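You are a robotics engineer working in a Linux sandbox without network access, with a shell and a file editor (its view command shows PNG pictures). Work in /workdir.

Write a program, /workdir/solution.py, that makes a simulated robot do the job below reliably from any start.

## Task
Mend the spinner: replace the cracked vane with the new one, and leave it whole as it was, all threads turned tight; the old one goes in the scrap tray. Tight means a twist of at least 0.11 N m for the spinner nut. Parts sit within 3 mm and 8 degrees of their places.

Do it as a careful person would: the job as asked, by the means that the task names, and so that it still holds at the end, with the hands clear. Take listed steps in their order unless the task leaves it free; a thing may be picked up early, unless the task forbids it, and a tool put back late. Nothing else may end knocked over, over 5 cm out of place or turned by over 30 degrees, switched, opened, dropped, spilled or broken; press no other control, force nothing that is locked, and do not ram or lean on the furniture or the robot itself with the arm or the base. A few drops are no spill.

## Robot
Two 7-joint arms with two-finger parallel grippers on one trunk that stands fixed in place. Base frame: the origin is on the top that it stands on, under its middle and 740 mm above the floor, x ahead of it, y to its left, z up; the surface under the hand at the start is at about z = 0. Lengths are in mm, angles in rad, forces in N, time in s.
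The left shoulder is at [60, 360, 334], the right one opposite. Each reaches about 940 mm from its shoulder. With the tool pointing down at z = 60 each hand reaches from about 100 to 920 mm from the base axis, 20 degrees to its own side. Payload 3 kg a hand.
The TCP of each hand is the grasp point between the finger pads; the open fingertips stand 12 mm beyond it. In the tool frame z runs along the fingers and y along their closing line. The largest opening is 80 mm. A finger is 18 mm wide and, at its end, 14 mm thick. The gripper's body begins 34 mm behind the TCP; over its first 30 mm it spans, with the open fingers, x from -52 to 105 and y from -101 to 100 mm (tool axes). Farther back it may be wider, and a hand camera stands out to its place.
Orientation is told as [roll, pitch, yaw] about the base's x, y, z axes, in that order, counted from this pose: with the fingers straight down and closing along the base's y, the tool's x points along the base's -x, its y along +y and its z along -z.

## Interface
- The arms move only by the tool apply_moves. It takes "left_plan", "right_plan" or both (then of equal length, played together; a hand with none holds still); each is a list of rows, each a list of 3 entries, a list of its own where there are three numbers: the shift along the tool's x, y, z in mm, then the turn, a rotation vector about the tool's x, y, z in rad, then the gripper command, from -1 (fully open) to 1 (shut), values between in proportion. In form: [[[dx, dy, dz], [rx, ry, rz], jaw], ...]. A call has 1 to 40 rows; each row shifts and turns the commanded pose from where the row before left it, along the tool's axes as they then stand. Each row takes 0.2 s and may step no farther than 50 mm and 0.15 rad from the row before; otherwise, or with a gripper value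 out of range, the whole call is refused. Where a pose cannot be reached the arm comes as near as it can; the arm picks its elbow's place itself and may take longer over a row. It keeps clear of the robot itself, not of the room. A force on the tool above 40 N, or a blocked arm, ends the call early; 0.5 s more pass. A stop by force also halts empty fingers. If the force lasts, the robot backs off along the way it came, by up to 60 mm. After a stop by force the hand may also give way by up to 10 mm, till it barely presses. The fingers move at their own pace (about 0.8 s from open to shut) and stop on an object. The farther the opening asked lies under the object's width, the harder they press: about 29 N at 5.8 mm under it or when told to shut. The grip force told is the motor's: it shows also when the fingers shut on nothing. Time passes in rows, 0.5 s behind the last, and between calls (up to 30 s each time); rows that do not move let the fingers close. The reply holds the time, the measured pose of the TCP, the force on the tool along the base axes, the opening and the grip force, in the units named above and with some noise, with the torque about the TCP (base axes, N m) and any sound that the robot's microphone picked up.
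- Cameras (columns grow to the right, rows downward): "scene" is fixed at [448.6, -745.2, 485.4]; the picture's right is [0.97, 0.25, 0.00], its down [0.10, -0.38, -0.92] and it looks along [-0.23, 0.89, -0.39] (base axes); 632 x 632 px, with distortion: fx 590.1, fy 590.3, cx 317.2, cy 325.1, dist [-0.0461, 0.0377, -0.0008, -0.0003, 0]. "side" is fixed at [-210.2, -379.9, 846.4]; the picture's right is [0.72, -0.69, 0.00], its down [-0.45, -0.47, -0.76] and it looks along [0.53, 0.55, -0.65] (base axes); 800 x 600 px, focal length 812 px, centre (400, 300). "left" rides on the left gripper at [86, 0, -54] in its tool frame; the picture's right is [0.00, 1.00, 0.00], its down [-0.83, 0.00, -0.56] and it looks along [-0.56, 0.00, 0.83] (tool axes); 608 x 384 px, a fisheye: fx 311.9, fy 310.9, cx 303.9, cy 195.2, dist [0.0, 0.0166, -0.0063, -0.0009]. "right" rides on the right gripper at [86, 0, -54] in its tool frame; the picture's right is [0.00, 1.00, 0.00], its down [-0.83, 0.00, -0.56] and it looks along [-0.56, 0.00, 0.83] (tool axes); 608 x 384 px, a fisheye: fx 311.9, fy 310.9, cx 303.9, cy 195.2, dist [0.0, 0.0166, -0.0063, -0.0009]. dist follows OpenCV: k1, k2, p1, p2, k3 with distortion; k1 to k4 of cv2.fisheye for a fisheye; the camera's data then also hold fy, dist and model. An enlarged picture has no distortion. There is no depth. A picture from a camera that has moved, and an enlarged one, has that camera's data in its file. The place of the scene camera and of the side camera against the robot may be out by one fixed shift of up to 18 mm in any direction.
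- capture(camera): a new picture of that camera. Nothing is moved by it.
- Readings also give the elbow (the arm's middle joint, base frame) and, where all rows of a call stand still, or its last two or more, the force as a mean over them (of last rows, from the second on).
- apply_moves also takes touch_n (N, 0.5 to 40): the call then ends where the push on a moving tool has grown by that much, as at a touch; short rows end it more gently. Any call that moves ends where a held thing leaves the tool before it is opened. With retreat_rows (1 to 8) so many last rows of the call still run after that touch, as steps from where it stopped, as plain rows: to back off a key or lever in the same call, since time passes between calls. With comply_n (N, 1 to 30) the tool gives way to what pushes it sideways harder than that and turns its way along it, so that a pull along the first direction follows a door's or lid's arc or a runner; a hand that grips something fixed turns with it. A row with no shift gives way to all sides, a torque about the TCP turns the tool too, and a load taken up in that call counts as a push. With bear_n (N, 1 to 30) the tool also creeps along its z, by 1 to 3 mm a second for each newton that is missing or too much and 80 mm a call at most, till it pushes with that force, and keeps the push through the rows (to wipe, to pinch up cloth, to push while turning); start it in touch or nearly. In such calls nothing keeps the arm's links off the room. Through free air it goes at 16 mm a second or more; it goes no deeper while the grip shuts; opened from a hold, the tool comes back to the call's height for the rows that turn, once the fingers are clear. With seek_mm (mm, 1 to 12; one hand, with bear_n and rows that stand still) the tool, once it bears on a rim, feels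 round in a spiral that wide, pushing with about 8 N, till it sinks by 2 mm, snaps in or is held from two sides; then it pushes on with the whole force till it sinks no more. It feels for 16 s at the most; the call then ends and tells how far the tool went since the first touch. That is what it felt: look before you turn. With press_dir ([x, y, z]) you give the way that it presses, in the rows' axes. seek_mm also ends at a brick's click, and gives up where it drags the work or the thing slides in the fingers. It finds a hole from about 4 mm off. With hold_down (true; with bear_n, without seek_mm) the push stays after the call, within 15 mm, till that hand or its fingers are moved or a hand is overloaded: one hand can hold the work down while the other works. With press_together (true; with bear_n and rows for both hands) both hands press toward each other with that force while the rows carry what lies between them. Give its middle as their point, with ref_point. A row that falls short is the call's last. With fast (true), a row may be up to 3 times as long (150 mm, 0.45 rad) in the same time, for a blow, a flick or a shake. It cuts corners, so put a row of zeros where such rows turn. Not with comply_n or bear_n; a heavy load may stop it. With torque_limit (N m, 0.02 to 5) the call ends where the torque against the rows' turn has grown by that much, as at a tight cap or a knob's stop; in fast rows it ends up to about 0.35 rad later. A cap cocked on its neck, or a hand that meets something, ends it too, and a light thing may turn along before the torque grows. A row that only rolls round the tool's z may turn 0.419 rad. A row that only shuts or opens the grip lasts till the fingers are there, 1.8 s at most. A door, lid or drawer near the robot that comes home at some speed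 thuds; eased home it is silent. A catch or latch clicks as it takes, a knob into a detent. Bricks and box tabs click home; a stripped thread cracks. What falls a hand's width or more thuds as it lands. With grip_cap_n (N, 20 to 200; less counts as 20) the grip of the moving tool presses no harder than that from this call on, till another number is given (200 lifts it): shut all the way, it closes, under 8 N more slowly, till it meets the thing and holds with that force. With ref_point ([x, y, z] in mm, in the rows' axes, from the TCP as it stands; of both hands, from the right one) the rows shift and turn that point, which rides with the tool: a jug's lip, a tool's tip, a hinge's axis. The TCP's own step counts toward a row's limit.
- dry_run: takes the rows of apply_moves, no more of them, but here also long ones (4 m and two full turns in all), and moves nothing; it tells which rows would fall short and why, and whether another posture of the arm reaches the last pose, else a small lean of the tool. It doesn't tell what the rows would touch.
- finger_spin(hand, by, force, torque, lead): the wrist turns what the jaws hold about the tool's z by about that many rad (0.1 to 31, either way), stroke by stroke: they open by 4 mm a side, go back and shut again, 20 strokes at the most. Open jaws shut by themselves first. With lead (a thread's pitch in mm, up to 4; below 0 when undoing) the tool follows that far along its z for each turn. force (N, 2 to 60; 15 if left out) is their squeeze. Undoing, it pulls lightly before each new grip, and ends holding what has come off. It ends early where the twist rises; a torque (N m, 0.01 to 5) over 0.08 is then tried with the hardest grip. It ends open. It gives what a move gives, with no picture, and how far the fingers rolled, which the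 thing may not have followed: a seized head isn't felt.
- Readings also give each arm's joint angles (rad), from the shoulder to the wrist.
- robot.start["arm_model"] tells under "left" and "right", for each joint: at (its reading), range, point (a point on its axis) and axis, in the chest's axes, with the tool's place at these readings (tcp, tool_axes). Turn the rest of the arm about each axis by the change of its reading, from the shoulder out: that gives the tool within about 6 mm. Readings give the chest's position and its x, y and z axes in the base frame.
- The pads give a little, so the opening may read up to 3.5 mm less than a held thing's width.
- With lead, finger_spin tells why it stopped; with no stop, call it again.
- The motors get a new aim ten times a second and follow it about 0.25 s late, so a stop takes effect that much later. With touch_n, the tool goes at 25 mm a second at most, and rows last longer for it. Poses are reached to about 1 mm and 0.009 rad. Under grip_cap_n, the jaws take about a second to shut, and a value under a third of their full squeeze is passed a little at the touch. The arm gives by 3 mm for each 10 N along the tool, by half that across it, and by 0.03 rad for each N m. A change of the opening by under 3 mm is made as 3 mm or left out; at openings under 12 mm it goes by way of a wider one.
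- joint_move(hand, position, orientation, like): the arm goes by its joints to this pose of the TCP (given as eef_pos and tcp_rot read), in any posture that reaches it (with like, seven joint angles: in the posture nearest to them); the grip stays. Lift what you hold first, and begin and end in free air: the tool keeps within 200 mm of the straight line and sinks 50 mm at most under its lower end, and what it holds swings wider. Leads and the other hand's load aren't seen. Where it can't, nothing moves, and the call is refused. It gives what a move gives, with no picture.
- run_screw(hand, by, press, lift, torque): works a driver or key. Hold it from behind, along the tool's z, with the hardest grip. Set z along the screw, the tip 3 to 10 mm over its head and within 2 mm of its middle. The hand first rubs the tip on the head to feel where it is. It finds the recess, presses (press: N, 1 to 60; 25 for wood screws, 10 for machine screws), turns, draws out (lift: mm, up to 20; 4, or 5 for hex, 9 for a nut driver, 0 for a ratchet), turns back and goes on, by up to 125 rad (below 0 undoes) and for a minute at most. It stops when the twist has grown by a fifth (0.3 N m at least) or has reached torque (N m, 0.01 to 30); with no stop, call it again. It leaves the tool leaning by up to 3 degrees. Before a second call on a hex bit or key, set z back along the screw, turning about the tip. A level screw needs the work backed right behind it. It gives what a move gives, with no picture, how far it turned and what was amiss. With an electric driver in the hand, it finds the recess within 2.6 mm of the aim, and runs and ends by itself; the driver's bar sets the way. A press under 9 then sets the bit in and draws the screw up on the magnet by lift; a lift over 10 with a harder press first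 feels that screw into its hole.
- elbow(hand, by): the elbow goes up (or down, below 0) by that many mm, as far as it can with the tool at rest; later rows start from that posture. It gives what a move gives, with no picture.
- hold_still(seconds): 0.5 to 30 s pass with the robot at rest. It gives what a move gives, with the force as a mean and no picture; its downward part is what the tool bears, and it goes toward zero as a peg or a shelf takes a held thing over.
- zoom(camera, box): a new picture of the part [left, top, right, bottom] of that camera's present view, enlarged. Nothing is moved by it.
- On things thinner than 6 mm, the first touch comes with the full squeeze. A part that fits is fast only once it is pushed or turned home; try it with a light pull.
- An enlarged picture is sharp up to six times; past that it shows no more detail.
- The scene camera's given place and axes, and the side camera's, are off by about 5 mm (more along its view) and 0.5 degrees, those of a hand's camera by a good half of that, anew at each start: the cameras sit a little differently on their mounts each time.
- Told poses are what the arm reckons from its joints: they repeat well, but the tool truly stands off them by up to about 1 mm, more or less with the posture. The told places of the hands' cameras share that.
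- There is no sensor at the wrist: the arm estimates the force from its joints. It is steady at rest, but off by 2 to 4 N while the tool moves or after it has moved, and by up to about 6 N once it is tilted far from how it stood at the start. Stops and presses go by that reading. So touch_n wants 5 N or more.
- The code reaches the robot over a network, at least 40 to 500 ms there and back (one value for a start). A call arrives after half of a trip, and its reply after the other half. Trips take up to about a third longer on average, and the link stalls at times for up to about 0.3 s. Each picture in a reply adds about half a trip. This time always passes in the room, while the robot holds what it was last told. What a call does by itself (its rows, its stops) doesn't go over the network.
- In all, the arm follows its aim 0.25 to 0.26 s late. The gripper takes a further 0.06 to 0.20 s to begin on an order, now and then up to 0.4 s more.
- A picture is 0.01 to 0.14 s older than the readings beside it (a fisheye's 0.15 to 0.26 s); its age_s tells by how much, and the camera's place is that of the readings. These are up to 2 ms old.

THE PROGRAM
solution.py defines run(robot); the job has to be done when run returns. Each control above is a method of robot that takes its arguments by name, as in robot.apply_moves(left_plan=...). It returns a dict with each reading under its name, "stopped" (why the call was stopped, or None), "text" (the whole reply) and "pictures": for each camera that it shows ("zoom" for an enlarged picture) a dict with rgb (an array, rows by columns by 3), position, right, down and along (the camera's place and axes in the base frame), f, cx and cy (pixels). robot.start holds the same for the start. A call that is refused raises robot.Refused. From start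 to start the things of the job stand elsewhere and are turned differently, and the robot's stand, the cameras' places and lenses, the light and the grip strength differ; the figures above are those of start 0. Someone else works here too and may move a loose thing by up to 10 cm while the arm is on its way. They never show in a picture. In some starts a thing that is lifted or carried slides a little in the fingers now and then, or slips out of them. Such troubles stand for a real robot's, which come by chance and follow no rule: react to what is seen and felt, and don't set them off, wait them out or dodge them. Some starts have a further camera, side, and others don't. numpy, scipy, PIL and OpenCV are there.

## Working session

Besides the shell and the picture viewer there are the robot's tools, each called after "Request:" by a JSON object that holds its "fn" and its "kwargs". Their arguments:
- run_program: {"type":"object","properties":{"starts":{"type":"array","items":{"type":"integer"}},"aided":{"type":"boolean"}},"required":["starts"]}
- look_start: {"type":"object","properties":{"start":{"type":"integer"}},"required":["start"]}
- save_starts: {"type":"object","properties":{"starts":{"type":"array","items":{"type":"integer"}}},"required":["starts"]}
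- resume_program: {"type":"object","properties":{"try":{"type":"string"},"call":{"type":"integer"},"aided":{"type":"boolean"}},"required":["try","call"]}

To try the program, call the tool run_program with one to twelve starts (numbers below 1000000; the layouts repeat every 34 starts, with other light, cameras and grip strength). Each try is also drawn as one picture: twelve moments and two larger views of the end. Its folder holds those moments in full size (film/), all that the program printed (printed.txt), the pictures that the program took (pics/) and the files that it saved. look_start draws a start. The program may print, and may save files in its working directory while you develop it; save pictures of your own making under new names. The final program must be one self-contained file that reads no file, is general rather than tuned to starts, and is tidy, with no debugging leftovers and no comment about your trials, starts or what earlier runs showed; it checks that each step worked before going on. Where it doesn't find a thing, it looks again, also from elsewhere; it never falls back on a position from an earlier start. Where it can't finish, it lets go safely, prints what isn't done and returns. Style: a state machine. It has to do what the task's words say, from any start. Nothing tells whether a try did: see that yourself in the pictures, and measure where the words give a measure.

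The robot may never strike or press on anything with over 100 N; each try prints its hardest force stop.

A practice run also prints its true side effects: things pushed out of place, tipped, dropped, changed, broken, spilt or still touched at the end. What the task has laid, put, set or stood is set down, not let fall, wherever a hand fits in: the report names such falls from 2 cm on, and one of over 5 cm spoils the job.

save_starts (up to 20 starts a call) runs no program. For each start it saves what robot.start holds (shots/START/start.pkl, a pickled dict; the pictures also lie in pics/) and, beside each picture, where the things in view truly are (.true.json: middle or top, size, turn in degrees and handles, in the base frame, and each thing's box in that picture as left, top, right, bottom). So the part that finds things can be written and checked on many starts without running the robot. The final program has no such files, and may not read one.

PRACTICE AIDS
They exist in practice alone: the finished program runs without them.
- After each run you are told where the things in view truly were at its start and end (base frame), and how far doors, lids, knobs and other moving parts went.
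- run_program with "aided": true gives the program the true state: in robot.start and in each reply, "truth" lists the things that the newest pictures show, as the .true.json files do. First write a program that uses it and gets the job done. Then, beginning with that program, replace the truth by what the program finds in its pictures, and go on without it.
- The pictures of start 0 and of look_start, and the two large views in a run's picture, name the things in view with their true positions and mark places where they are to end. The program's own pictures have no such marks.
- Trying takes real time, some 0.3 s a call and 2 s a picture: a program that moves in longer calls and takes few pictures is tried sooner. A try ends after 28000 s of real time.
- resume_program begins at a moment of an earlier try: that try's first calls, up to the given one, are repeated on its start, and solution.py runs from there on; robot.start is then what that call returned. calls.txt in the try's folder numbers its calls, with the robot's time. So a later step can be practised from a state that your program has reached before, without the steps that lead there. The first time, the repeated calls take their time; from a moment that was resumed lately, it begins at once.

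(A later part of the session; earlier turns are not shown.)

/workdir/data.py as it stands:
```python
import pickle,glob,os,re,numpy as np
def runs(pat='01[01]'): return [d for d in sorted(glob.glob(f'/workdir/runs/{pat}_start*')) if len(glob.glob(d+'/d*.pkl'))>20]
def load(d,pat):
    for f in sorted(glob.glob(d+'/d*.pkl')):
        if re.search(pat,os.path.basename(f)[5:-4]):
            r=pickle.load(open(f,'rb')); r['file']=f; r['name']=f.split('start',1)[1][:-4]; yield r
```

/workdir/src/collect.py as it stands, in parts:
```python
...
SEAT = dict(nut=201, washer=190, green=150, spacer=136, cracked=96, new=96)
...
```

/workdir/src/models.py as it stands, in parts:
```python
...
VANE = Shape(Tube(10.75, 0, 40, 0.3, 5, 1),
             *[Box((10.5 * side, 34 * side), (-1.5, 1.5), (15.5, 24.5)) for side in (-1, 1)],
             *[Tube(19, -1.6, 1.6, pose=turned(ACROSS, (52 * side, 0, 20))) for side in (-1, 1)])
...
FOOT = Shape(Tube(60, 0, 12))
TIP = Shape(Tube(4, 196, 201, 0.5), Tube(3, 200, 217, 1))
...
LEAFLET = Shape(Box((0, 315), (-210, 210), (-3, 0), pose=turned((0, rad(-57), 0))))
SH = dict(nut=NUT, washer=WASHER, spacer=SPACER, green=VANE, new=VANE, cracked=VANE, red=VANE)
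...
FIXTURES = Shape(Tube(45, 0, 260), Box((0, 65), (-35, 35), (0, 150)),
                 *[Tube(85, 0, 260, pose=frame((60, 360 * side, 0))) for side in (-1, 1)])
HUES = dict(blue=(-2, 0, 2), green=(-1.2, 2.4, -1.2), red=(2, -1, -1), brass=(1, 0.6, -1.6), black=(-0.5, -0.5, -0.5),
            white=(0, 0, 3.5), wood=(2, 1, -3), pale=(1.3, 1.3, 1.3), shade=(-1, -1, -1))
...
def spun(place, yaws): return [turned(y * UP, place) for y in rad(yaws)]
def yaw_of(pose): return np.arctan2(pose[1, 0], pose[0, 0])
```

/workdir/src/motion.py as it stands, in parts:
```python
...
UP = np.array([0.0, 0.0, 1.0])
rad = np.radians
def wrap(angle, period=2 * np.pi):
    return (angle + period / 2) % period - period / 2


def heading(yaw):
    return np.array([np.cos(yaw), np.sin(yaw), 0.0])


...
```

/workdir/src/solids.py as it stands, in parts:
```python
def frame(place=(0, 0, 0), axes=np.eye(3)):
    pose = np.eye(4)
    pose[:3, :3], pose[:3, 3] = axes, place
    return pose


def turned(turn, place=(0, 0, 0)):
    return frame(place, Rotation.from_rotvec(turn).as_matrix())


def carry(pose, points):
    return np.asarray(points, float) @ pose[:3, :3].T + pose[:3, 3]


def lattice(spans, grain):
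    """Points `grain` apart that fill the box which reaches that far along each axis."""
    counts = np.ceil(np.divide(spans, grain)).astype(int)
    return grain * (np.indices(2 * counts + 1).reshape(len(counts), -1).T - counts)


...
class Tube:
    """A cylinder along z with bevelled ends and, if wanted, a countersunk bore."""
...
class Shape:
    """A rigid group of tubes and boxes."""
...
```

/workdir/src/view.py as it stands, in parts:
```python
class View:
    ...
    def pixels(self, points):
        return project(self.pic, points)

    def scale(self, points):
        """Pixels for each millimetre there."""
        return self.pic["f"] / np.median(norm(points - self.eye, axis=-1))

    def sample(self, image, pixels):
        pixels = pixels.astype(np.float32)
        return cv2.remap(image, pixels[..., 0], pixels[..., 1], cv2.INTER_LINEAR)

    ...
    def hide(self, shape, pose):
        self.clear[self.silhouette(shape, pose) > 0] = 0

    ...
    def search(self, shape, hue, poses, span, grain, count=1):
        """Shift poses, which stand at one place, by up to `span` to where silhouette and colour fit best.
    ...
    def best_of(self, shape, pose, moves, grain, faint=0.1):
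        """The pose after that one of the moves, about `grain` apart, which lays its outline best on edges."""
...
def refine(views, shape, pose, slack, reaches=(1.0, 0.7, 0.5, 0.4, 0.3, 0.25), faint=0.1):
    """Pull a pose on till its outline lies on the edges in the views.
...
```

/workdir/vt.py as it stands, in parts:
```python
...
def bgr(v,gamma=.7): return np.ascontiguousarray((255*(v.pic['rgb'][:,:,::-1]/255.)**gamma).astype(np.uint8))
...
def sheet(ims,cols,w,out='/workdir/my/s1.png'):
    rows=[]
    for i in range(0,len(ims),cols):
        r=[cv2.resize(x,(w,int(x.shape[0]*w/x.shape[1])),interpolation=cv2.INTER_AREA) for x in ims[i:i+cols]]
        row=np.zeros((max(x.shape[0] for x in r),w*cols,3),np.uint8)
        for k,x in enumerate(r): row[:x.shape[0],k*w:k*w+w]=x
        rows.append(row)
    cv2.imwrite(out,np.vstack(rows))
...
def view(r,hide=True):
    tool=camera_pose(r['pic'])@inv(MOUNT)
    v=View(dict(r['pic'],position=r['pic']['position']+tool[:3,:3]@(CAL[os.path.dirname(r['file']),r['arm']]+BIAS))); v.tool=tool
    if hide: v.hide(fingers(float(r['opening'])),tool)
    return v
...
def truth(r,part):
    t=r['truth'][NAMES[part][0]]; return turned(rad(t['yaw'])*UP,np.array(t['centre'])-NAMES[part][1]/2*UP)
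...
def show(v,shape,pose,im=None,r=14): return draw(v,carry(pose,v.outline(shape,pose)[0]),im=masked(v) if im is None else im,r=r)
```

View /workdir/my/s1.png

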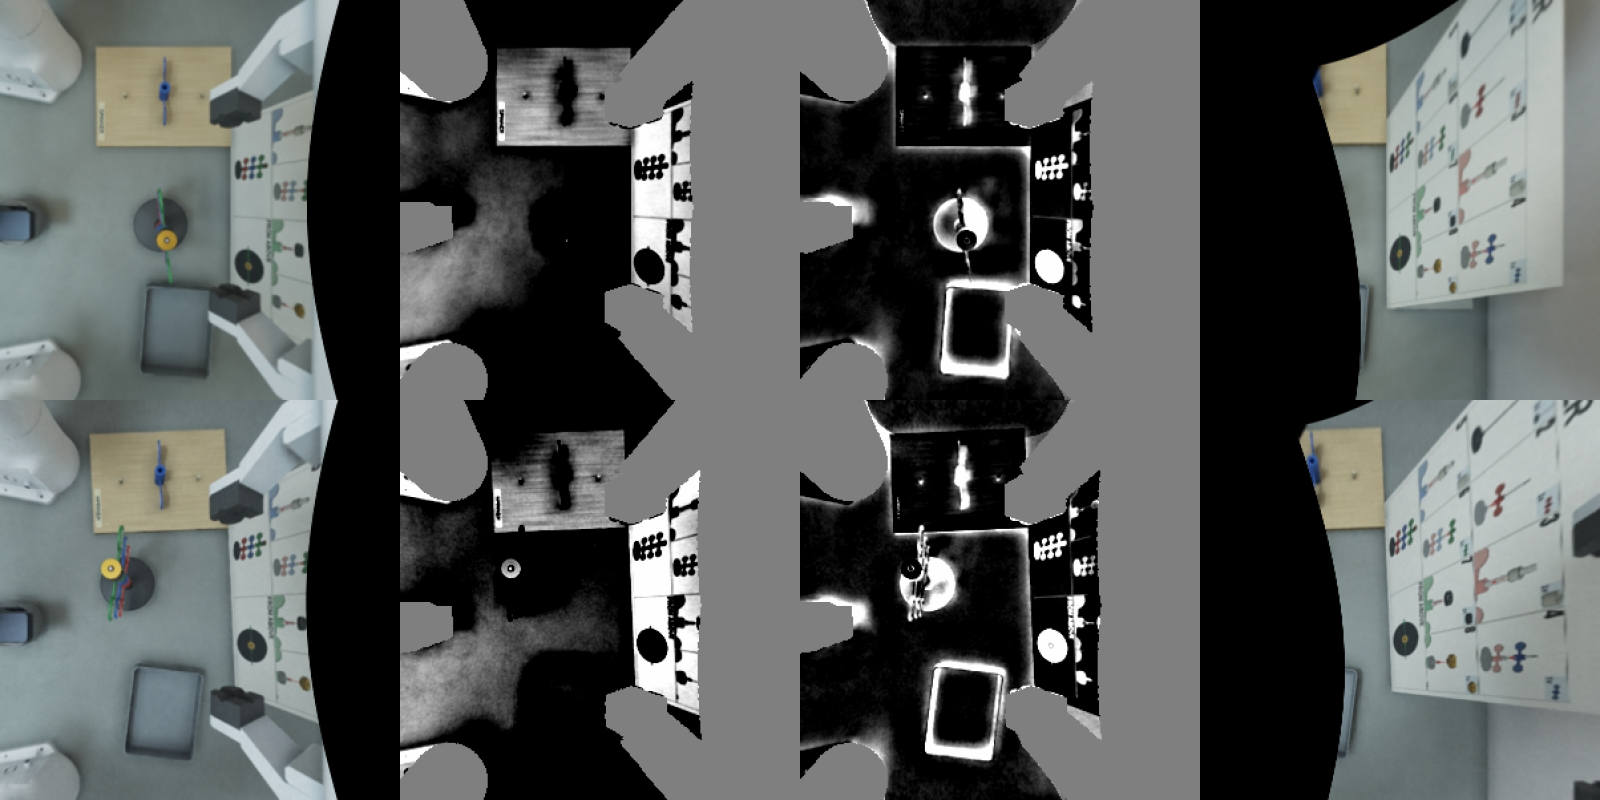

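```bash
cd /workdir && cat > t8.py <<'EOF'
from vt import *
def err(p,T,per=np.pi): return [*(p-T)[:2,3],np.degrees(wrap(yaw_of(p)-yaw_of(T),per))]
for d in runs():
    out=[]
    for r in (list(load(d,'^start'))[-1],list(load(d,'^survey'))[-1]):
        v=view(r); v.hide(FIXTURES,np.eye(4)); T=truth(r,'leaflet')@turned([0,0,np.pi/2])@frame([-96,0,0])
        for shape in (LEAFLET,Shape(Box((0, 40), (-210, 210), (-3, 0), pose=turned((0, rad(-57), 0))))):
            s,p=v.search(shape,HUES['pale'],spun((470,50,0),np.arange(-15,16,3)),130,4)[0]
            s2,p=v.search(shape,HUES['pale'],spun(p[:3,3],np.degrees(yaw_of(p))+np.arange(-4,5,1)),30,3)[0]
            p,q=refine([v],LEAFLET,p,[5,5,0,0,0,.05],reaches=(8,5,4,3))
            out.append('%5.0f %5.0f %5.1f (%.2f %.2f %.2f)'%(*err(p,T),s,s2,q))
    print(d[-3:],'|'.join(out))
EOF
python3 t8.py
```

```text
rt0    -4    -3   0.0 (0.43 0.50 0.29)|    3    -4  -0.0 (0.30 0.26 0.43)| -153    62  -7.1 (0.15 0.16 0.22)|   -1    -4   0.0 (0.29 0.31 1.00)
t12   -16    -1   0.2 (0.64 0.69 0.71)|    8    16  -1.8 (0.29 0.24 0.13)|  -22  -115 -14.1 (0.13 0.15 0.12)|    9  -128  -0.1 (0.29 0.30 0.81)
t17    -0    -4   1.9 (0.51 0.55 0.56)|   11    16   0.9 (0.24 0.20 0.18)|  -59   106  17.6 (0.14 0.15 0.08)|    0   136   3.3 (0.24 0.24 0.38)
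t19    -1    -1   1.3 (0.58 0.65 0.53)|    3    13  -0.2 (0.35 0.23 0.31)|  -49  -113 -19.1 (0.13 0.14 0.17)|    3   138  -0.2 (0.26 0.26 0.73)
rt2    -6     0   0.5 (0.54 0.65 0.52)|   20     0   5.1 (0.26 0.23 0.17)| -152    75  -9.5 (0.13 0.18 0.13)|    3    -3  -0.5 (0.32 0.33 1.00)
rt9   -30    -6  -5.9 (0.46 0.28 0.37)|   15     1   5.2 (0.28 0.22 0.33)|  -49   -97  -8.2 (0.15 0.17 0.13)|   -8  -128   0.4 (0.26 0.25 0.68)
rt1   -14    -2   1.8 (0.45 0.56 0.28)|    4    19  -1.8 (0.31 0.21 0.19)|  -29  -117 -10.5 (0.11 0.17 0.23)|   -7  -126   0.1 (0.30 0.32 0.73)
t10    -3     0  -4.9 (0.40 0.47 0.29)|    1     8   0.2 (0.30 0.26 0.52)|  -81   -87 -10.6 (0.13 0.14 0.07)|    1    -3  -0.3 (0.29 0.31 1.00)
t11    -3     3  -6.5 (0.41 0.47 0.31)|   42   141 -11.0 (0.29 0.15 0.34)| -146   113  -9.9 (0.13 0.18 0.20)|  -10  -126  -0.4 (0.31 0.33 0.69)
t13     0    -3   0.3 (0.62 0.69 0.32)|    8    20  -2.7 (0.35 0.22 0.18)|  -18  -120 -11.3 (0.13 0.16 0.23)|    4  -129  -0.5 (0.30 0.32 0.78)
t14   -38  -171  -1.8 (0.27 0.22 0.47)|  160    71   1.3 (0.31 0.40 0.04)|  -12  -107  -0.1 (0.15 0.17 0.53)|  -15  -125  -0.1 (0.27 0.29 0.46)
t15   -17    -1  -0.1 (0.43 0.50 0.63)|   12    34  -3.8 (0.29 0.22 0.16)|  -74   -97 -12.6 (0.13 0.14 0.17)|    4  -126  -0.3 (0.26 0.26 0.76)
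rt3   -16    -2   0.0 (0.54 0.56 0.60)|    4     5   1.1 (0.32 0.32 0.60)|  -91  -110 -11.6 (0.12 0.11 0.10)|    8  -129  -0.0 (0.30 0.30 0.82)
rt4   -17    -1  -0.7 (0.48 0.54 0.43)|    7    -2   0.9 (0.35 0.19 0.47)|  -31  -136 -15.2 (0.10 0.14 0.14)|   -1    -5   0.3 (0.29 0.30 1.00)
rt5    -7     0  -4.0 (0.41 0.49 0.28)|    1     5   2.6 (0.33 0.20 0.57)|  -29  -117 -16.1 (0.11 0.14 0.11)|  114   -33  -4.0 (0.27 0.21 0.33)
rt6     2    -2   0.6 (0.55 0.64 0.54)|    7    28  -2.3 (0.32 0.21 0.18)|  -21  -116 -16.8 (0.12 0.14 0.14)|   14  -126  -0.5 (0.26 0.27 0.78)
rt7     1    -3   0.4 (0.42 0.50 0.44)|    1    -3   0.2 (0.32 0.30 0.46)| -163   110 -14.6 (0.12 0.16 0.12)|   -1   -17   0.4 (0.28 0.30 0.77)
rt8   -20    -6   1.5 (0.49 0.36 0.50)|   60   -29  -2.9 (0.23 0.24 0.27)|  -26  -118 -13.8 (0.11 0.16 0.17)|    3  -128  -0.2 (0.30 0.31 0.81)
```

```bash
cd /workdir && cat > t9.py <<'EOF'
from vt import *
import time,sys
rng=np.random.default_rng(0)
def shifts(spans,grain,axes=np.eye(3)): return [frame(s) for s in lattice(spans,grain)@axes.T]
res={}
for d in runs():
  for r in load(d,'^(full|hover|at|put)_(nut|washer|spacer|green|new)'):
    kind,part=r['tag'].split('_'); T=truth(r,part)
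    if T[2,3]>12: continue
    v=view(r); s=SH[part]; vane=s is VANE; t0=time.time(); H=HUES[HUE[part]]
    if kind=='full':
        g=T[:3,3]+[*rng.uniform(-70,70,2),0]
        c=v.search(s,H,spun(g,np.arange(-90,90,6) if vane else [0]),120,2,3)
        c=[v.search(s,H,spun(p[:3,3],np.degrees(yaw_of(p))+(np.arange(-8,9,2) if vane else np.zeros(1))),20,1)[0] for _,p in c]
        c.sort(key=lambda x:-x[0]); sc,p=c[0]; other=max([a for a,b in c if norm((b-p)[:2,3])>15]+[0]); q=other
    else:
        g=T[:3,3]+[*rng.uniform(-6,6,2),0]
        sc,p=v.search(s,H,spun(g,np.degrees(yaw_of(T))+(np.arange(-9,10,2) if vane else np.zeros(1))),12,.5)[0]
        p=v.best_of(s,p,shifts([2,2,0],.3),.3)
        p,q=refine([v],s,p,[1,1,.3,.005,.005,.03*vane])
    e=(p-T)[:3,3]; ya=heading(np.arctan2(-v.tool[0,1],v.tool[1,1])); e=[e@ya,e@np.cross(UP,ya),e[2]]
    res.setdefault(r['tag'],[]).append([*e,np.degrees(wrap(yaw_of(p)-yaw_of(T),np.pi))*vane,sc,q,time.time()-t0])
    if norm(e)>3.5 or sc<.3: print(r['name'],np.round(res[r['tag']][-1],2))
for k,a in sorted(res.items()):
    a=np.array(a); print('%-14s'%k,len(a),np.median(a,0).round(2),a.std(0).round(2)[:4],'min',a.min(0).round(2)[4:6],'max',a.max(0).round(2)[5])
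EOF
time python3 t9.py
```

```text
0/d044_full_new [ 4.2  -0.66  0.   -1.    0.54  0.2   0.17]
17/d084_full_nut [ 3.67 -0.52  0.   -0.    0.91  0.24  0.01]
17/d085_hover_nut [3.58 0.03 0.3  0.   0.93 0.56 0.04]
19/d066_at_green [ 1.42  1.57  0.49 -0.02  0.28  0.81  0.23]
2/d015_put_nut [ 3.69  1.37  0.29 -0.    0.9   0.51  0.04]
2/d066_at_green [ 2.08 -0.13  0.36 -0.48  0.29  0.7   0.23]
13/d015_put_nut [ 3.54  0.18  0.21 -0.    0.95  0.6   0.04]
13/d044_full_new [ 3.58  0.09  0.   -1.    0.53  0.19  0.16]
13/d054_full_spacer [-46.64  -8.83   0.     0.     0.47   0.19   0.01]
13/d055_hover_spacer [-11.51 -12.96   0.     0.     0.04   0.     0.01]
13/d058_full_spacer [ 39.93 -98.98   0.     0.     0.37   0.33   0.01]
13/d078_full_washer [ 3.87 -1.33  0.   -0.    0.71  0.34  0.01]
13/d088_full_nut [ 4.7  -0.18  0.    0.    0.9   0.23  0.01]
13/d089_hover_nut [ 4.06  0.02  0.27 -0.    0.93  0.59  0.04]
13/d090_at_nut [ 3.87 -0.43  0.47 -0.    0.89  0.58  0.04]
14/d066_at_green [ 1.7   1.9   0.44 -0.13  0.3   0.8   0.24]
15/d015_put_nut [ 3.81 -1.34  0.28  0.    0.93  0.52  0.04]
15/d084_full_nut [ 2.95 -2.62  0.   -0.    0.89  0.21  0.01]
15/d086_at_nut [ 4.11 -0.35  0.41  0.    0.85  0.53  0.04]
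3/d066_at_green [ 1.01  0.11  0.44 -0.02  0.29  0.69  0.23]
4/d066_at_green [2.08 0.03 0.38 0.41 0.29 0.74 0.24]
6/d044_full_new [ 4.54 -0.24  0.    1.    0.51  0.23  0.17]
6/d054_full_spacer [ 3.53 -0.55  0.    0.    0.49  0.2   0.01]
6/d064_full_green [ 4.1  -0.45  0.    1.    0.47  0.19  0.16]
8/d066_at_green [0.88 1.17 0.38 0.26 0.29 0.72 0.24]
at_green       16 [1.58 0.22 0.43 0.03 0.3  0.73 0.24] [0.46 0.77 0.04 1.07] min [0.28 0.69] max 0.81
at_new         16 [1.65 0.37 0.52 0.15 0.32 0.79 0.23] [0.49 0.68 0.14 0.91] min [0.3 0.7] max 0.89
at_nut         15 [0.8  0.08 0.99 0.   0.92 0.83 0.04] [1.22 0.41 0.26 0.  ] min [0.85 0.53] max 0.93
at_spacer      16 [1.61 0.2  0.31 0.   0.57 0.61 0.04] [0.36 0.68 0.07 0.  ] min [0.54 0.5 ] max 0.79
at_washer      15 [0.69 0.31 0.67 0.   0.52 0.88 0.04] [0.75 0.58 0.09 0.  ] min [0.48 0.66] max 0.94
full_green     16 [ 2.05 -0.17  0.    0.    0.48  0.21  0.17] [0.89 0.94 0.   0.71] min [0.45 0.18] max 0.23
full_new       16 [2.4  0.15 0.   0.   0.56 0.21 0.16] [1.14 0.79 0.   0.78] min [0.51 0.18] max 0.24
full_nut       15 [ 2.03 -0.17  0.    0.    0.9   0.23  0.01] [1.1  1.04 0.   0.  ] min [0.88 0.21] max 0.25
full_spacer    18 [ 1.88 -0.5   0.    0.    0.48  0.19  0.01] [14.54 22.58  0.    0.  ] min [0.37 0.17] max 0.33
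full_washer    15 [0.88 0.08 0.   0.   0.69 0.4  0.01] [1.17 0.66 0.   0.  ] min [0.58 0.29] max 0.45
hover_green    16 [1.52 0.28 0.03 0.14 0.5  0.74 0.23] [0.67 0.73 0.11 0.52] min [0.49 0.59] max 0.82
hover_new      16 [1.82 0.15 0.05 0.1  0.57 0.74 0.23] [0.75 0.75 0.15 0.45] min [0.54 0.69] max 0.8
hover_nut      15 [2.08 0.03 0.44 0.   0.94 0.59 0.04] [0.96 0.62 0.15 0.  ] min [0.93 0.47] max 0.81
hover_spacer   18 [1.76 0.06 0.17 0.   0.57 0.47 0.03] [3.06 3.1  0.06 0.  ] min [0.04 0.  ] max 0.6
hover_washer   15 [1.02 0.14 0.78 0.   0.85 0.71 0.04] [0.86 0.53 0.16 0.  ] min [0.66 0.54] max 0.87
put_green      17 [ 1.24  0.43 -0.03 -0.09  0.5   0.73  0.23] [0.62 0.84 0.14 0.55] min [0.48 0.53] max 0.81
put_nut        18 [1.77 0.22 0.51 0.   0.95 0.62 0.04] [1.04 0.62 0.13 0.  ] min [0.9  0.45] max 0.78
put_spacer     17 [1.6  0.21 0.15 0.   0.59 0.54 0.04] [0.62 0.75 0.06 0.  ] min [0.57 0.43] max 0.74
put_washer     18 [1.09 0.23 0.76 0.   0.83 0.7  0.04] [0.78 0.61 0.09 0.  ] min [0.64 0.55] max 0.84
real	0m32.776s
user	0m31.315s
sys	0m1.202s
```

```bash
cd /workdir && sed -i 's/^BIAS=.*/BIAS=np.array([1.3,0,1.0])/' vt.py && python3 t9.py | grep -v '^full'
```

```text
19/d066_at_green [-0.16  1.56  0.47  0.01  0.27  0.79  0.24]
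2/d066_at_green [ 0.49 -0.12  0.38 -0.44  0.29  0.67  0.23]
13/d054_full_spacer [-47.63  -8.67   0.     0.     0.46   0.18   0.01]
13/d055_hover_spacer [-11.51 -12.96   0.     0.     0.02   0.     0.01]
13/d058_full_spacer [  52.07 -111.17    0.      0.      0.38    0.33    0.01]
13/d070_at_green [ 0.63 -0.14  0.44 -0.59  0.3   0.72  0.25]
3/d066_at_green [-0.59  0.11  0.48 -0.03  0.3   0.63  0.22]
4/d066_at_green [0.49 0.03 0.39 0.41 0.29 0.7  0.23]
4/d074_full_washer [-3.84  0.21  0.   -0.    0.74  0.34  0.01]
6/d066_at_green [1.05 0.68 0.45 0.9  0.3  0.76 0.23]
8/d066_at_green [-0.72  1.19  0.41  0.26  0.29  0.69  0.23]
at_green       16 [ 0.    0.24  0.41 -0.08  0.3   0.7   0.23] [0.47 0.77 0.04 0.41] min [0.27 0.63] max 0.79
at_new         16 [0.1  0.39 0.49 0.07 0.32 0.75 0.23] [0.49 0.68 0.06 0.88] min [0.3  0.64] max 0.88
at_nut         15 [-1.16  0.09  0.68  0.    0.94  0.92  0.04] [0.71 0.42 0.31 0.  ] min [0.93 0.83] max 0.95
at_spacer      16 [0.03 0.19 0.3  0.   0.57 0.56 0.04] [0.36 0.69 0.06 0.  ] min [0.54 0.47] max 0.75
at_washer      15 [-1.16  0.32  0.19  0.    0.52  0.91  0.04] [0.53 0.53 0.23 0.  ] min [0.49 0.86] max 0.94
hover_green    16 [-0.08  0.28  0.06 -0.12  0.52  0.73  0.24] [0.68 0.73 0.14 0.52] min [0.49 0.55] max 0.83
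hover_new      16 [ 0.21  0.14  0.14 -0.11  0.59  0.74  0.23] [0.74 0.75 0.16 0.47] min [0.56 0.6 ] max 0.79
hover_nut      15 [-0.21  0.03  0.61  0.    0.95  0.8   0.04] [0.79 0.62 0.09 0.  ] min [0.94 0.65] max 0.88
hover_spacer   18 [0.17 0.05 0.16 0.   0.57 0.44 0.03] [2.7  3.1  0.06 0.  ] min [0.02 0.  ] max 0.54
hover_washer   15 [-0.8   0.13  0.5   0.    0.85  0.8   0.04] [0.64 0.53 0.18 0.  ] min [0.67 0.69] max 0.93
put_green      17 [-0.36  0.42 -0.02 -0.15  0.52  0.71  0.23] [0.62 0.85 0.16 0.53] min [0.5  0.65] max 0.81
put_nut        18 [-0.44  0.26  0.6   0.    0.95  0.82  0.04] [0.87 0.61 0.11 0.  ] min [0.92 0.64] max 0.87
put_spacer     17 [0.01 0.23 0.14 0.   0.59 0.51 0.03] [0.62 0.75 0.06 0.  ] min [0.57 0.42] max 0.68
put_washer     18 [-0.79  0.3   0.53  0.    0.85  0.79  0.04] [0.63 0.61 0.17 0.  ] min [0.65 0.73] max 0.93
```

```bash
cd /workdir && sed -i 's/^SH = /SEAT = dict(nut=201, washer=190, green=150, spacer=136, cracked=96, new=96, red=42)\nSH = /' src/models.py && cat >> src/models.py <<'EOF'
def shifts(spans,grain,axes=np.eye(3)): return [frame(s) for s in lattice(spans,grain)@axes.T]
def placed(shape,pose):
    import copy
    out=[]
    for s in shape.solids: s=copy.copy(s); s.pose=pose@s.pose; out.append(s)
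    return out
EOF
cat > t10.py <<'EOF'
from vt import *
import time,sys
rng=np.random.default_rng(0)
res={}
BELOW=dict(new='red',spacer='new',green='spacer',washer='green',nut='washer')
for d in runs():
  for r in load(d,'^(full|hover|at|full_beside|beside|fitted)_(nut|washer|spacer|green|new|cracked)'):
    kind,part=r['tag'].rsplit('_',1); T=truth(r,'foot'); Tp=truth(r,part)
    if 'beside' not in kind and norm((Tp-T)[:2,3])>5: continue
    v=view(r); t0=time.time()
    if 'beside' in kind: v.hide(SH[part],Tp)
    if 'full' in kind:
        v.hide(FIXTURES,np.eye(4)); v.hide(LEAFLET,truth(r,'leaflet')@turned([0,0,np.pi/2])@frame([-96,0,0]))
        c=v.search(FOOT,HUES['black'],spun(T[:3,3]+[*rng.uniform(-70,70,2),0],[0]),130,3,2); sc,p=c[0]; q=c[1][0]
        p,_=refine([v],FOOT,p,[4,4,0,0,0,0],reaches=(4,3,2,2))
    else:
        if kind=='fitted' and SH[part] is VANE or kind=='hover' and SH[part] is VANE: continue
        top=BELOW[part] if kind=='beside' else part
        ring=Shape(SH[top].solids[0]); both=Shape(*TIP.solids,*placed(ring,frame(SEAT[top]*UP)))
        p=frame(T[:3,3]+[*rng.uniform(-3,3,2),0])
        p=v.best_of(both,p,shifts([5,5,0],.3),.3); p0,sc=refine([v],both,p,[1,1,.15,0,0,0],reaches=(.5,.4,.3,.25))
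        if top=='nut': p,q=p0,sc
        else:
            p=v.best_of(TIP,p0,shifts([1.2,1.2,0],.15),.2)
            p,q=refine([v],TIP,p,[1,1,.15,0,0,0],reaches=(.3,.25,.2))
    e=(p-T)[:3,3]; ya=heading(np.arctan2(-v.tool[0,1],v.tool[1,1])); e=[e@ya,e@np.cross(UP,ya),e[2]]
    res.setdefault(r['tag'],[]).append([*e,sc,q,0 if 'full' in kind else norm((p-p0)[:2,3]),time.time()-t0])
    if norm(e)>(6 if 'full' in kind else 2.5): print(r['name'],np.round(res[r['tag']][-1],2))
for k,a in sorted(res.items()):
    a=np.array(a); print('%-18s'%k,len(a),np.median(a,0).round(2),a.std(0).round(2)[:2],'min',a.min(0).round(2)[3:5],'max',a.max(0).round(2)[4:6])
EOF
time python3 t10.py
```

```text
0/d008_full_nut [-7.29 -8.62  0.    0.41  0.31  0.    0.02]
0/d088_full_beside_nut [-5.12  4.38  0.    0.51  0.3   0.    0.01]
12/d088_full_beside_nut [-7.39 16.66  0.    0.44  0.17  0.    0.01]
17/d088_full_beside_nut [-7.36  1.82  0.    0.45  0.43  0.    0.01]
19/d069_beside_green [2.82 1.   0.   0.46 0.55 1.46 0.08]
19/d088_full_beside_nut [-9.32  5.29  0.    0.51  0.41  0.    0.01]
2/d016_full_washer [-4.62  4.12  0.    0.52  0.18  0.    0.01]
2/d059_beside_spacer [2.46 0.53 0.03 0.58 0.53 1.33 0.08]
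9/d088_full_beside_nut [-7.02  1.31  0.    0.51  0.43  0.    0.01]
10/d088_full_beside_nut [-11.47  17.51   0.     0.4    0.37   0.     0.01]
11/d069_beside_green [2.59 0.27 0.02 0.52 0.57 1.31 0.09]
11/d078_full_beside_washer [-7.07 -6.87  0.    0.46  0.34  0.    0.01]
14/d063_fitted_spacer [-5.6   1.97  0.    0.36  0.36  1.29  0.09]
15/d078_full_beside_washer [-3.87 -6.37  0.    0.44  0.28  0.    0.01]
4/d049_beside_new [ 2.63 -0.48 -0.    0.38  0.52  0.72  0.08]
6/d069_beside_green [ 3.44 -0.24  0.    0.56  0.43  1.31  0.08]
7/d063_fitted_spacer [-6.03  0.93 -0.    0.34  0.33  0.96  0.09]
8/d032_at_spacer [-6.51  0.47 -0.02  0.32  0.36  1.25  0.09]
at_cracked         16 [-0.07  0.19  0.1   0.59  0.    0.    0.06] [0.72 0.51] min [0.48 0.  ] max [0.44 1.09]
at_green           18 [-0.03  0.35  0.1   0.64  0.53  0.05  0.09] [0.47 0.54] min [0.54 0.45] max [0.57 0.23]
at_nut             18 [-1.05 -0.07  0.19  0.87  0.87  0.    0.06] [0.64 0.5 ] min [0.71 0.71] max [0.91 0.  ]
at_spacer          17 [-0.38  0.37  0.07  0.41  0.36  0.72  0.09] [1.76 0.73] min [0.32 0.28] max [0.49 1.25]
at_washer          18 [-1.06  0.22  0.17  0.71  0.44  1.06  0.09] [1.28 0.62] min [0.64 0.35] max [0.55 1.23]
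beside_green       16 [0.48 0.41 0.01 0.52 0.51 0.93 0.08] [1.29 0.62] min [0.44 0.43] max [0.6  1.47]
beside_new         16 [ 0.19  0.43 -0.    0.4   0.48  0.7   0.09] [0.99 0.73] min [0.34 0.4 ] max [0.65 1.31]
beside_nut         15 [-0.57  0.29  0.27  0.69  0.49  0.6   0.09] [0.47 0.41] min [0.62 0.43] max [0.62 1.2 ]
beside_spacer      16 [1.11 0.48 0.03 0.54 0.53 0.87 0.08] [0.91 0.65] min [0.4  0.38] max [0.61 1.56]
beside_washer      15 [-0.84  0.08  0.08  0.52  0.35  1.    0.08] [0.89 0.6 ] min [0.44 0.23] max [0.41 1.35]
fitted_nut         15 [-0.42  0.1   0.21  0.8   0.8   0.    0.06] [0.66 0.41] min [0.63 0.63] max [0.86 0.  ]
fitted_spacer      16 [-0.43  0.33  0.03  0.43  0.49  0.69  0.09] [1.92 0.66] min [0.34 0.33] max [0.57 1.29]
fitted_washer      15 [-0.81 -0.12  0.2   0.64  0.47  0.44  0.09] [0.65 0.52] min [0.52 0.4 ] max [0.57 1.24]
full_beside_green  16 [-0.14 -0.31  0.    0.4   0.18  0.    0.01] [1.37 1.22] min [0.35 0.15] max [0.21 0.  ]
full_beside_new    16 [-0.25 -0.37  0.    0.43  0.17  0.    0.01] [1.3  1.15] min [0.4  0.12] max [0.21 0.  ]
full_beside_nut    15 [-5.05  1.    0.    0.51  0.4   0.    0.01] [4.02 5.61] min [0.4  0.17] max [0.46 0.  ]
full_beside_spacer 16 [-0.53 -0.6   0.    0.43  0.2   0.    0.01] [1.22 1.05] min [0.4  0.17] max [0.21 0.  ]
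full_beside_washer 15 [ 0.61 -0.66  0.    0.49  0.26  0.    0.01] [2.95 2.64] min [0.42 0.17] max [0.36 0.  ]
full_cracked       16 [ 0.17 -0.51  0.    0.46  0.18  0.    0.01] [1.13 0.84] min [0.35 0.14] max [0.23 0.  ]
full_green         18 [-0.21 -0.62  0.    0.46  0.17  0.    0.01] [1.2  1.19] min [0.33 0.13] max [0.21 0.  ]
full_nut           18 [-0.04 -0.26  0.    0.51  0.3   0.    0.01] [2.04 2.07] min [0.35 0.19] max [0.35 0.  ]
full_spacer        17 [-0.15 -0.44  0.    0.45  0.19  0.    0.01] [1.7  1.14] min [0.35 0.15] max [0.22 0.  ]
full_washer        18 [ 0.48 -0.58  0.    0.5   0.24  0.    0.01] [1.9  1.75] min [0.41 0.17] max [0.44 0.  ]
hover_nut          18 [-0.52 -0.12  0.21  0.8   0.8   0.    0.06] [0.78 0.51] min [0.57 0.57] max [0.84 0.  ]
hover_spacer       17 [0.02 0.38 0.05 0.46 0.51 0.06 0.09] [0.58 0.57] min [0.34 0.45] max [0.57 0.94]
hover_washer       18 [-0.37  0.17  0.21  0.68  0.5   0.13  0.09] [0.74 0.6 ] min [0.61 0.4 ] max [0.55 0.84]
real	0m26.365s
user	0m24.916s
sys	0m1.956s
```

```bash
cd /workdir && cat > t5.py <<'EOF'
from vt import *
ims=[]
R=runs()
for k,tag in ((3,'beside_green'),(4,'beside_spacer'),(8,'beside_green'),(13,'beside_new'),(15,'beside_green'),(0,'beside_new'),(1,'beside_spacer'),(2,'beside_spacer'),(3,'beside_washer'),(4,'beside_washer'),(8,'beside_washer'),(13,'beside_washer'),(15,'beside_nut'),(0,'beside_nut'),(1,'beside_nut'),(2,'beside_nut')):
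    r=list(load(R[k],'^'+tag))[-1]; v=view(r); T=truth(r,'foot'); u=v.pixels(T[:3,3]+209*UP).astype(int); h=70 if 'washer' not in tag and 'nut' not in tag else 100
    im=cv2.copyMakeBorder(bgr(v,1),200,200,200,200,0); ims.append(cv2.resize(im[u[1]+200-h:u[1]+200+h,u[0]+200-h:u[0]+200+h],(228,228),interpolation=cv2.INTER_CUBIC))
sheet(ims,8,228)
EOF
python3 t5.py && echo ok
```

```text
Traceback (most recent call last):
  File "/workdir/t5.py", line 5, in <module>
    r=list(load(R[k],'^'+tag))[-1]; v=view(r); T=truth(r,'foot'); u=v.pixels(T[:3,3]+209*UP).astype(int); h=70 if 'washer' not in tag and 'nut' not in tag else 100
      ~~~~~~~~~~~~~~~~~~~~~~~~^^^^
IndexError: list index out of range
```

View /workdir/my/s1.png

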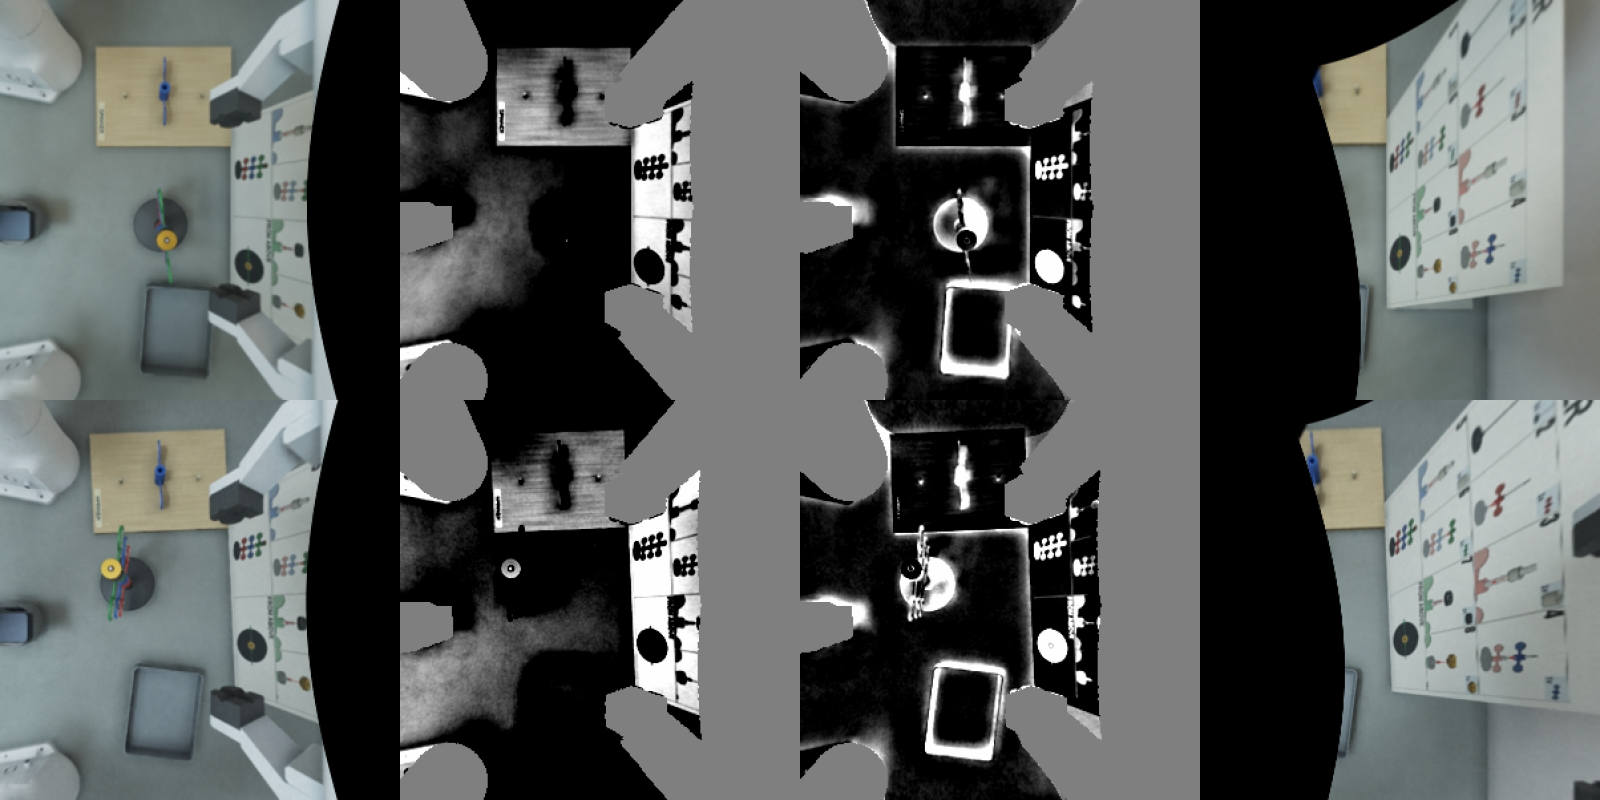

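```bash
cd /workdir && sed -i "s/^R=runs()/R=[d for d in runs() if glob.glob(d+'\/*final.pkl')]*2/" t5.py && rm my/s1.png && python3 t5.py && echo ok
```

```text
ok
```

View /workdir/my/s1.png

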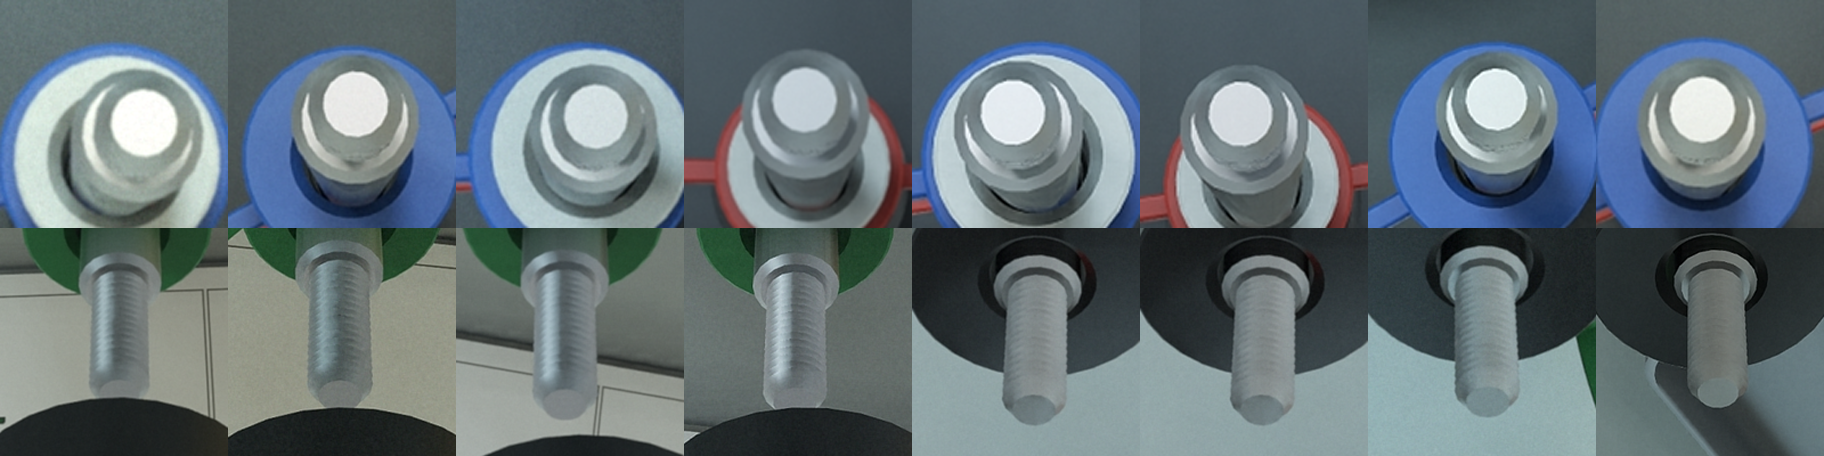

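```bash
cd /workdir && cat > t6.py <<'EOF'
from vt import *
def f(R,z1,r2,z2,r3,z3,r4,z4):
    return Shape(Tube(R,190,z1),Tube(r2,190,z2),Tube(r3,190,z3),Tube(r4,190,z4))
x=np.array([4,200.2,3.2,201,3,215.3,1.9,217.])
data=[]
for d in runs():
    for r in load(d,'^(beside_(washer|nut)|at_washer|hover_washer)'):
        T=truth(r,'foot'); top='green' if r['tag']=='beside_washer' else 'washer'
        if norm((truth(r,top)-T)[:2,3])>5: continue
        v=view(r)
        if 'beside' in r['tag']: p=r['tag'][7:]; v.hide(SH[p],truth(r,p))
        data.append([v,frame(T[:3,3]),cv2.GaussianBlur(v.log,(0,0),1.2)])
class Rims:
    def __init__(s,x): s.s=f(*x); s.x=x
    def outline(s,eye):
        p,t=s.s.outline(eye); k=p[:,2]>199; return p[k],t[k]
def score(x):
    s=Rims(x); out=[]
    for v,pose,im in data[::2]:
        l,n=v.outline(s,pose); px=v.pixels(carry(pose,l))
        j=np.sqrt(((v.sample(im,(px+1.2*n)[None])-v.sample(im,(px-1.2*n)[None]))**2).mean(-1)); out.append((j/(j+.1)).mean())
    return np.mean(out)
for it,st in enumerate((.15,.1,.07)):
    s=Rims(x); qs=[]
    for e in data:
        v,pose=e[:2]
        if it==0: pose=v.best_of(s,pose,shifts([2.4,2,0],.2),.2)
        e[1],q=refine([v],s,pose,[1,1,.1,0,0,0],reaches=(.3,.2,.15)); qs.append(q)
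    for k in range(len(x)):
        c=[x+np.eye(len(x))[k]*st*m for m in range(-3,4)]; x=max(c,key=score)
    print(x.round(2),round(score(x),3),np.round(np.mean(qs),2),flush=True)
ims=[]
for v,pose,_ in data[:16]:
    u=v.pixels(pose[:3,3]+209*UP).astype(int); h=int(14*v.scale(pose[:3,3]+209*UP)); im=cv2.copyMakeBorder(show(v,Rims(x),pose,bgr(v,1),10),200,200,200,200,0)
    ims.append(cv2.resize(im[u[1]+200-h:u[1]+200+h,u[0]+200-h:u[0]+200+h],(228,228),interpolation=cv2.INTER_CUBIC))
sheet(ims,8,228)
EOF
rm my/s1.png; python3 t6.py
```

```text
[  4.3  200.65   3.2  201.     3.   215.15   2.35 217.  ] 0.49 0.43
[  4.4  200.75   3.1  200.9    3.1  215.15   2.45 217.  ] 0.51 0.48
[  4.47 200.82   3.03 200.83   3.1  215.15   2.45 216.93] 0.516 0.51
```

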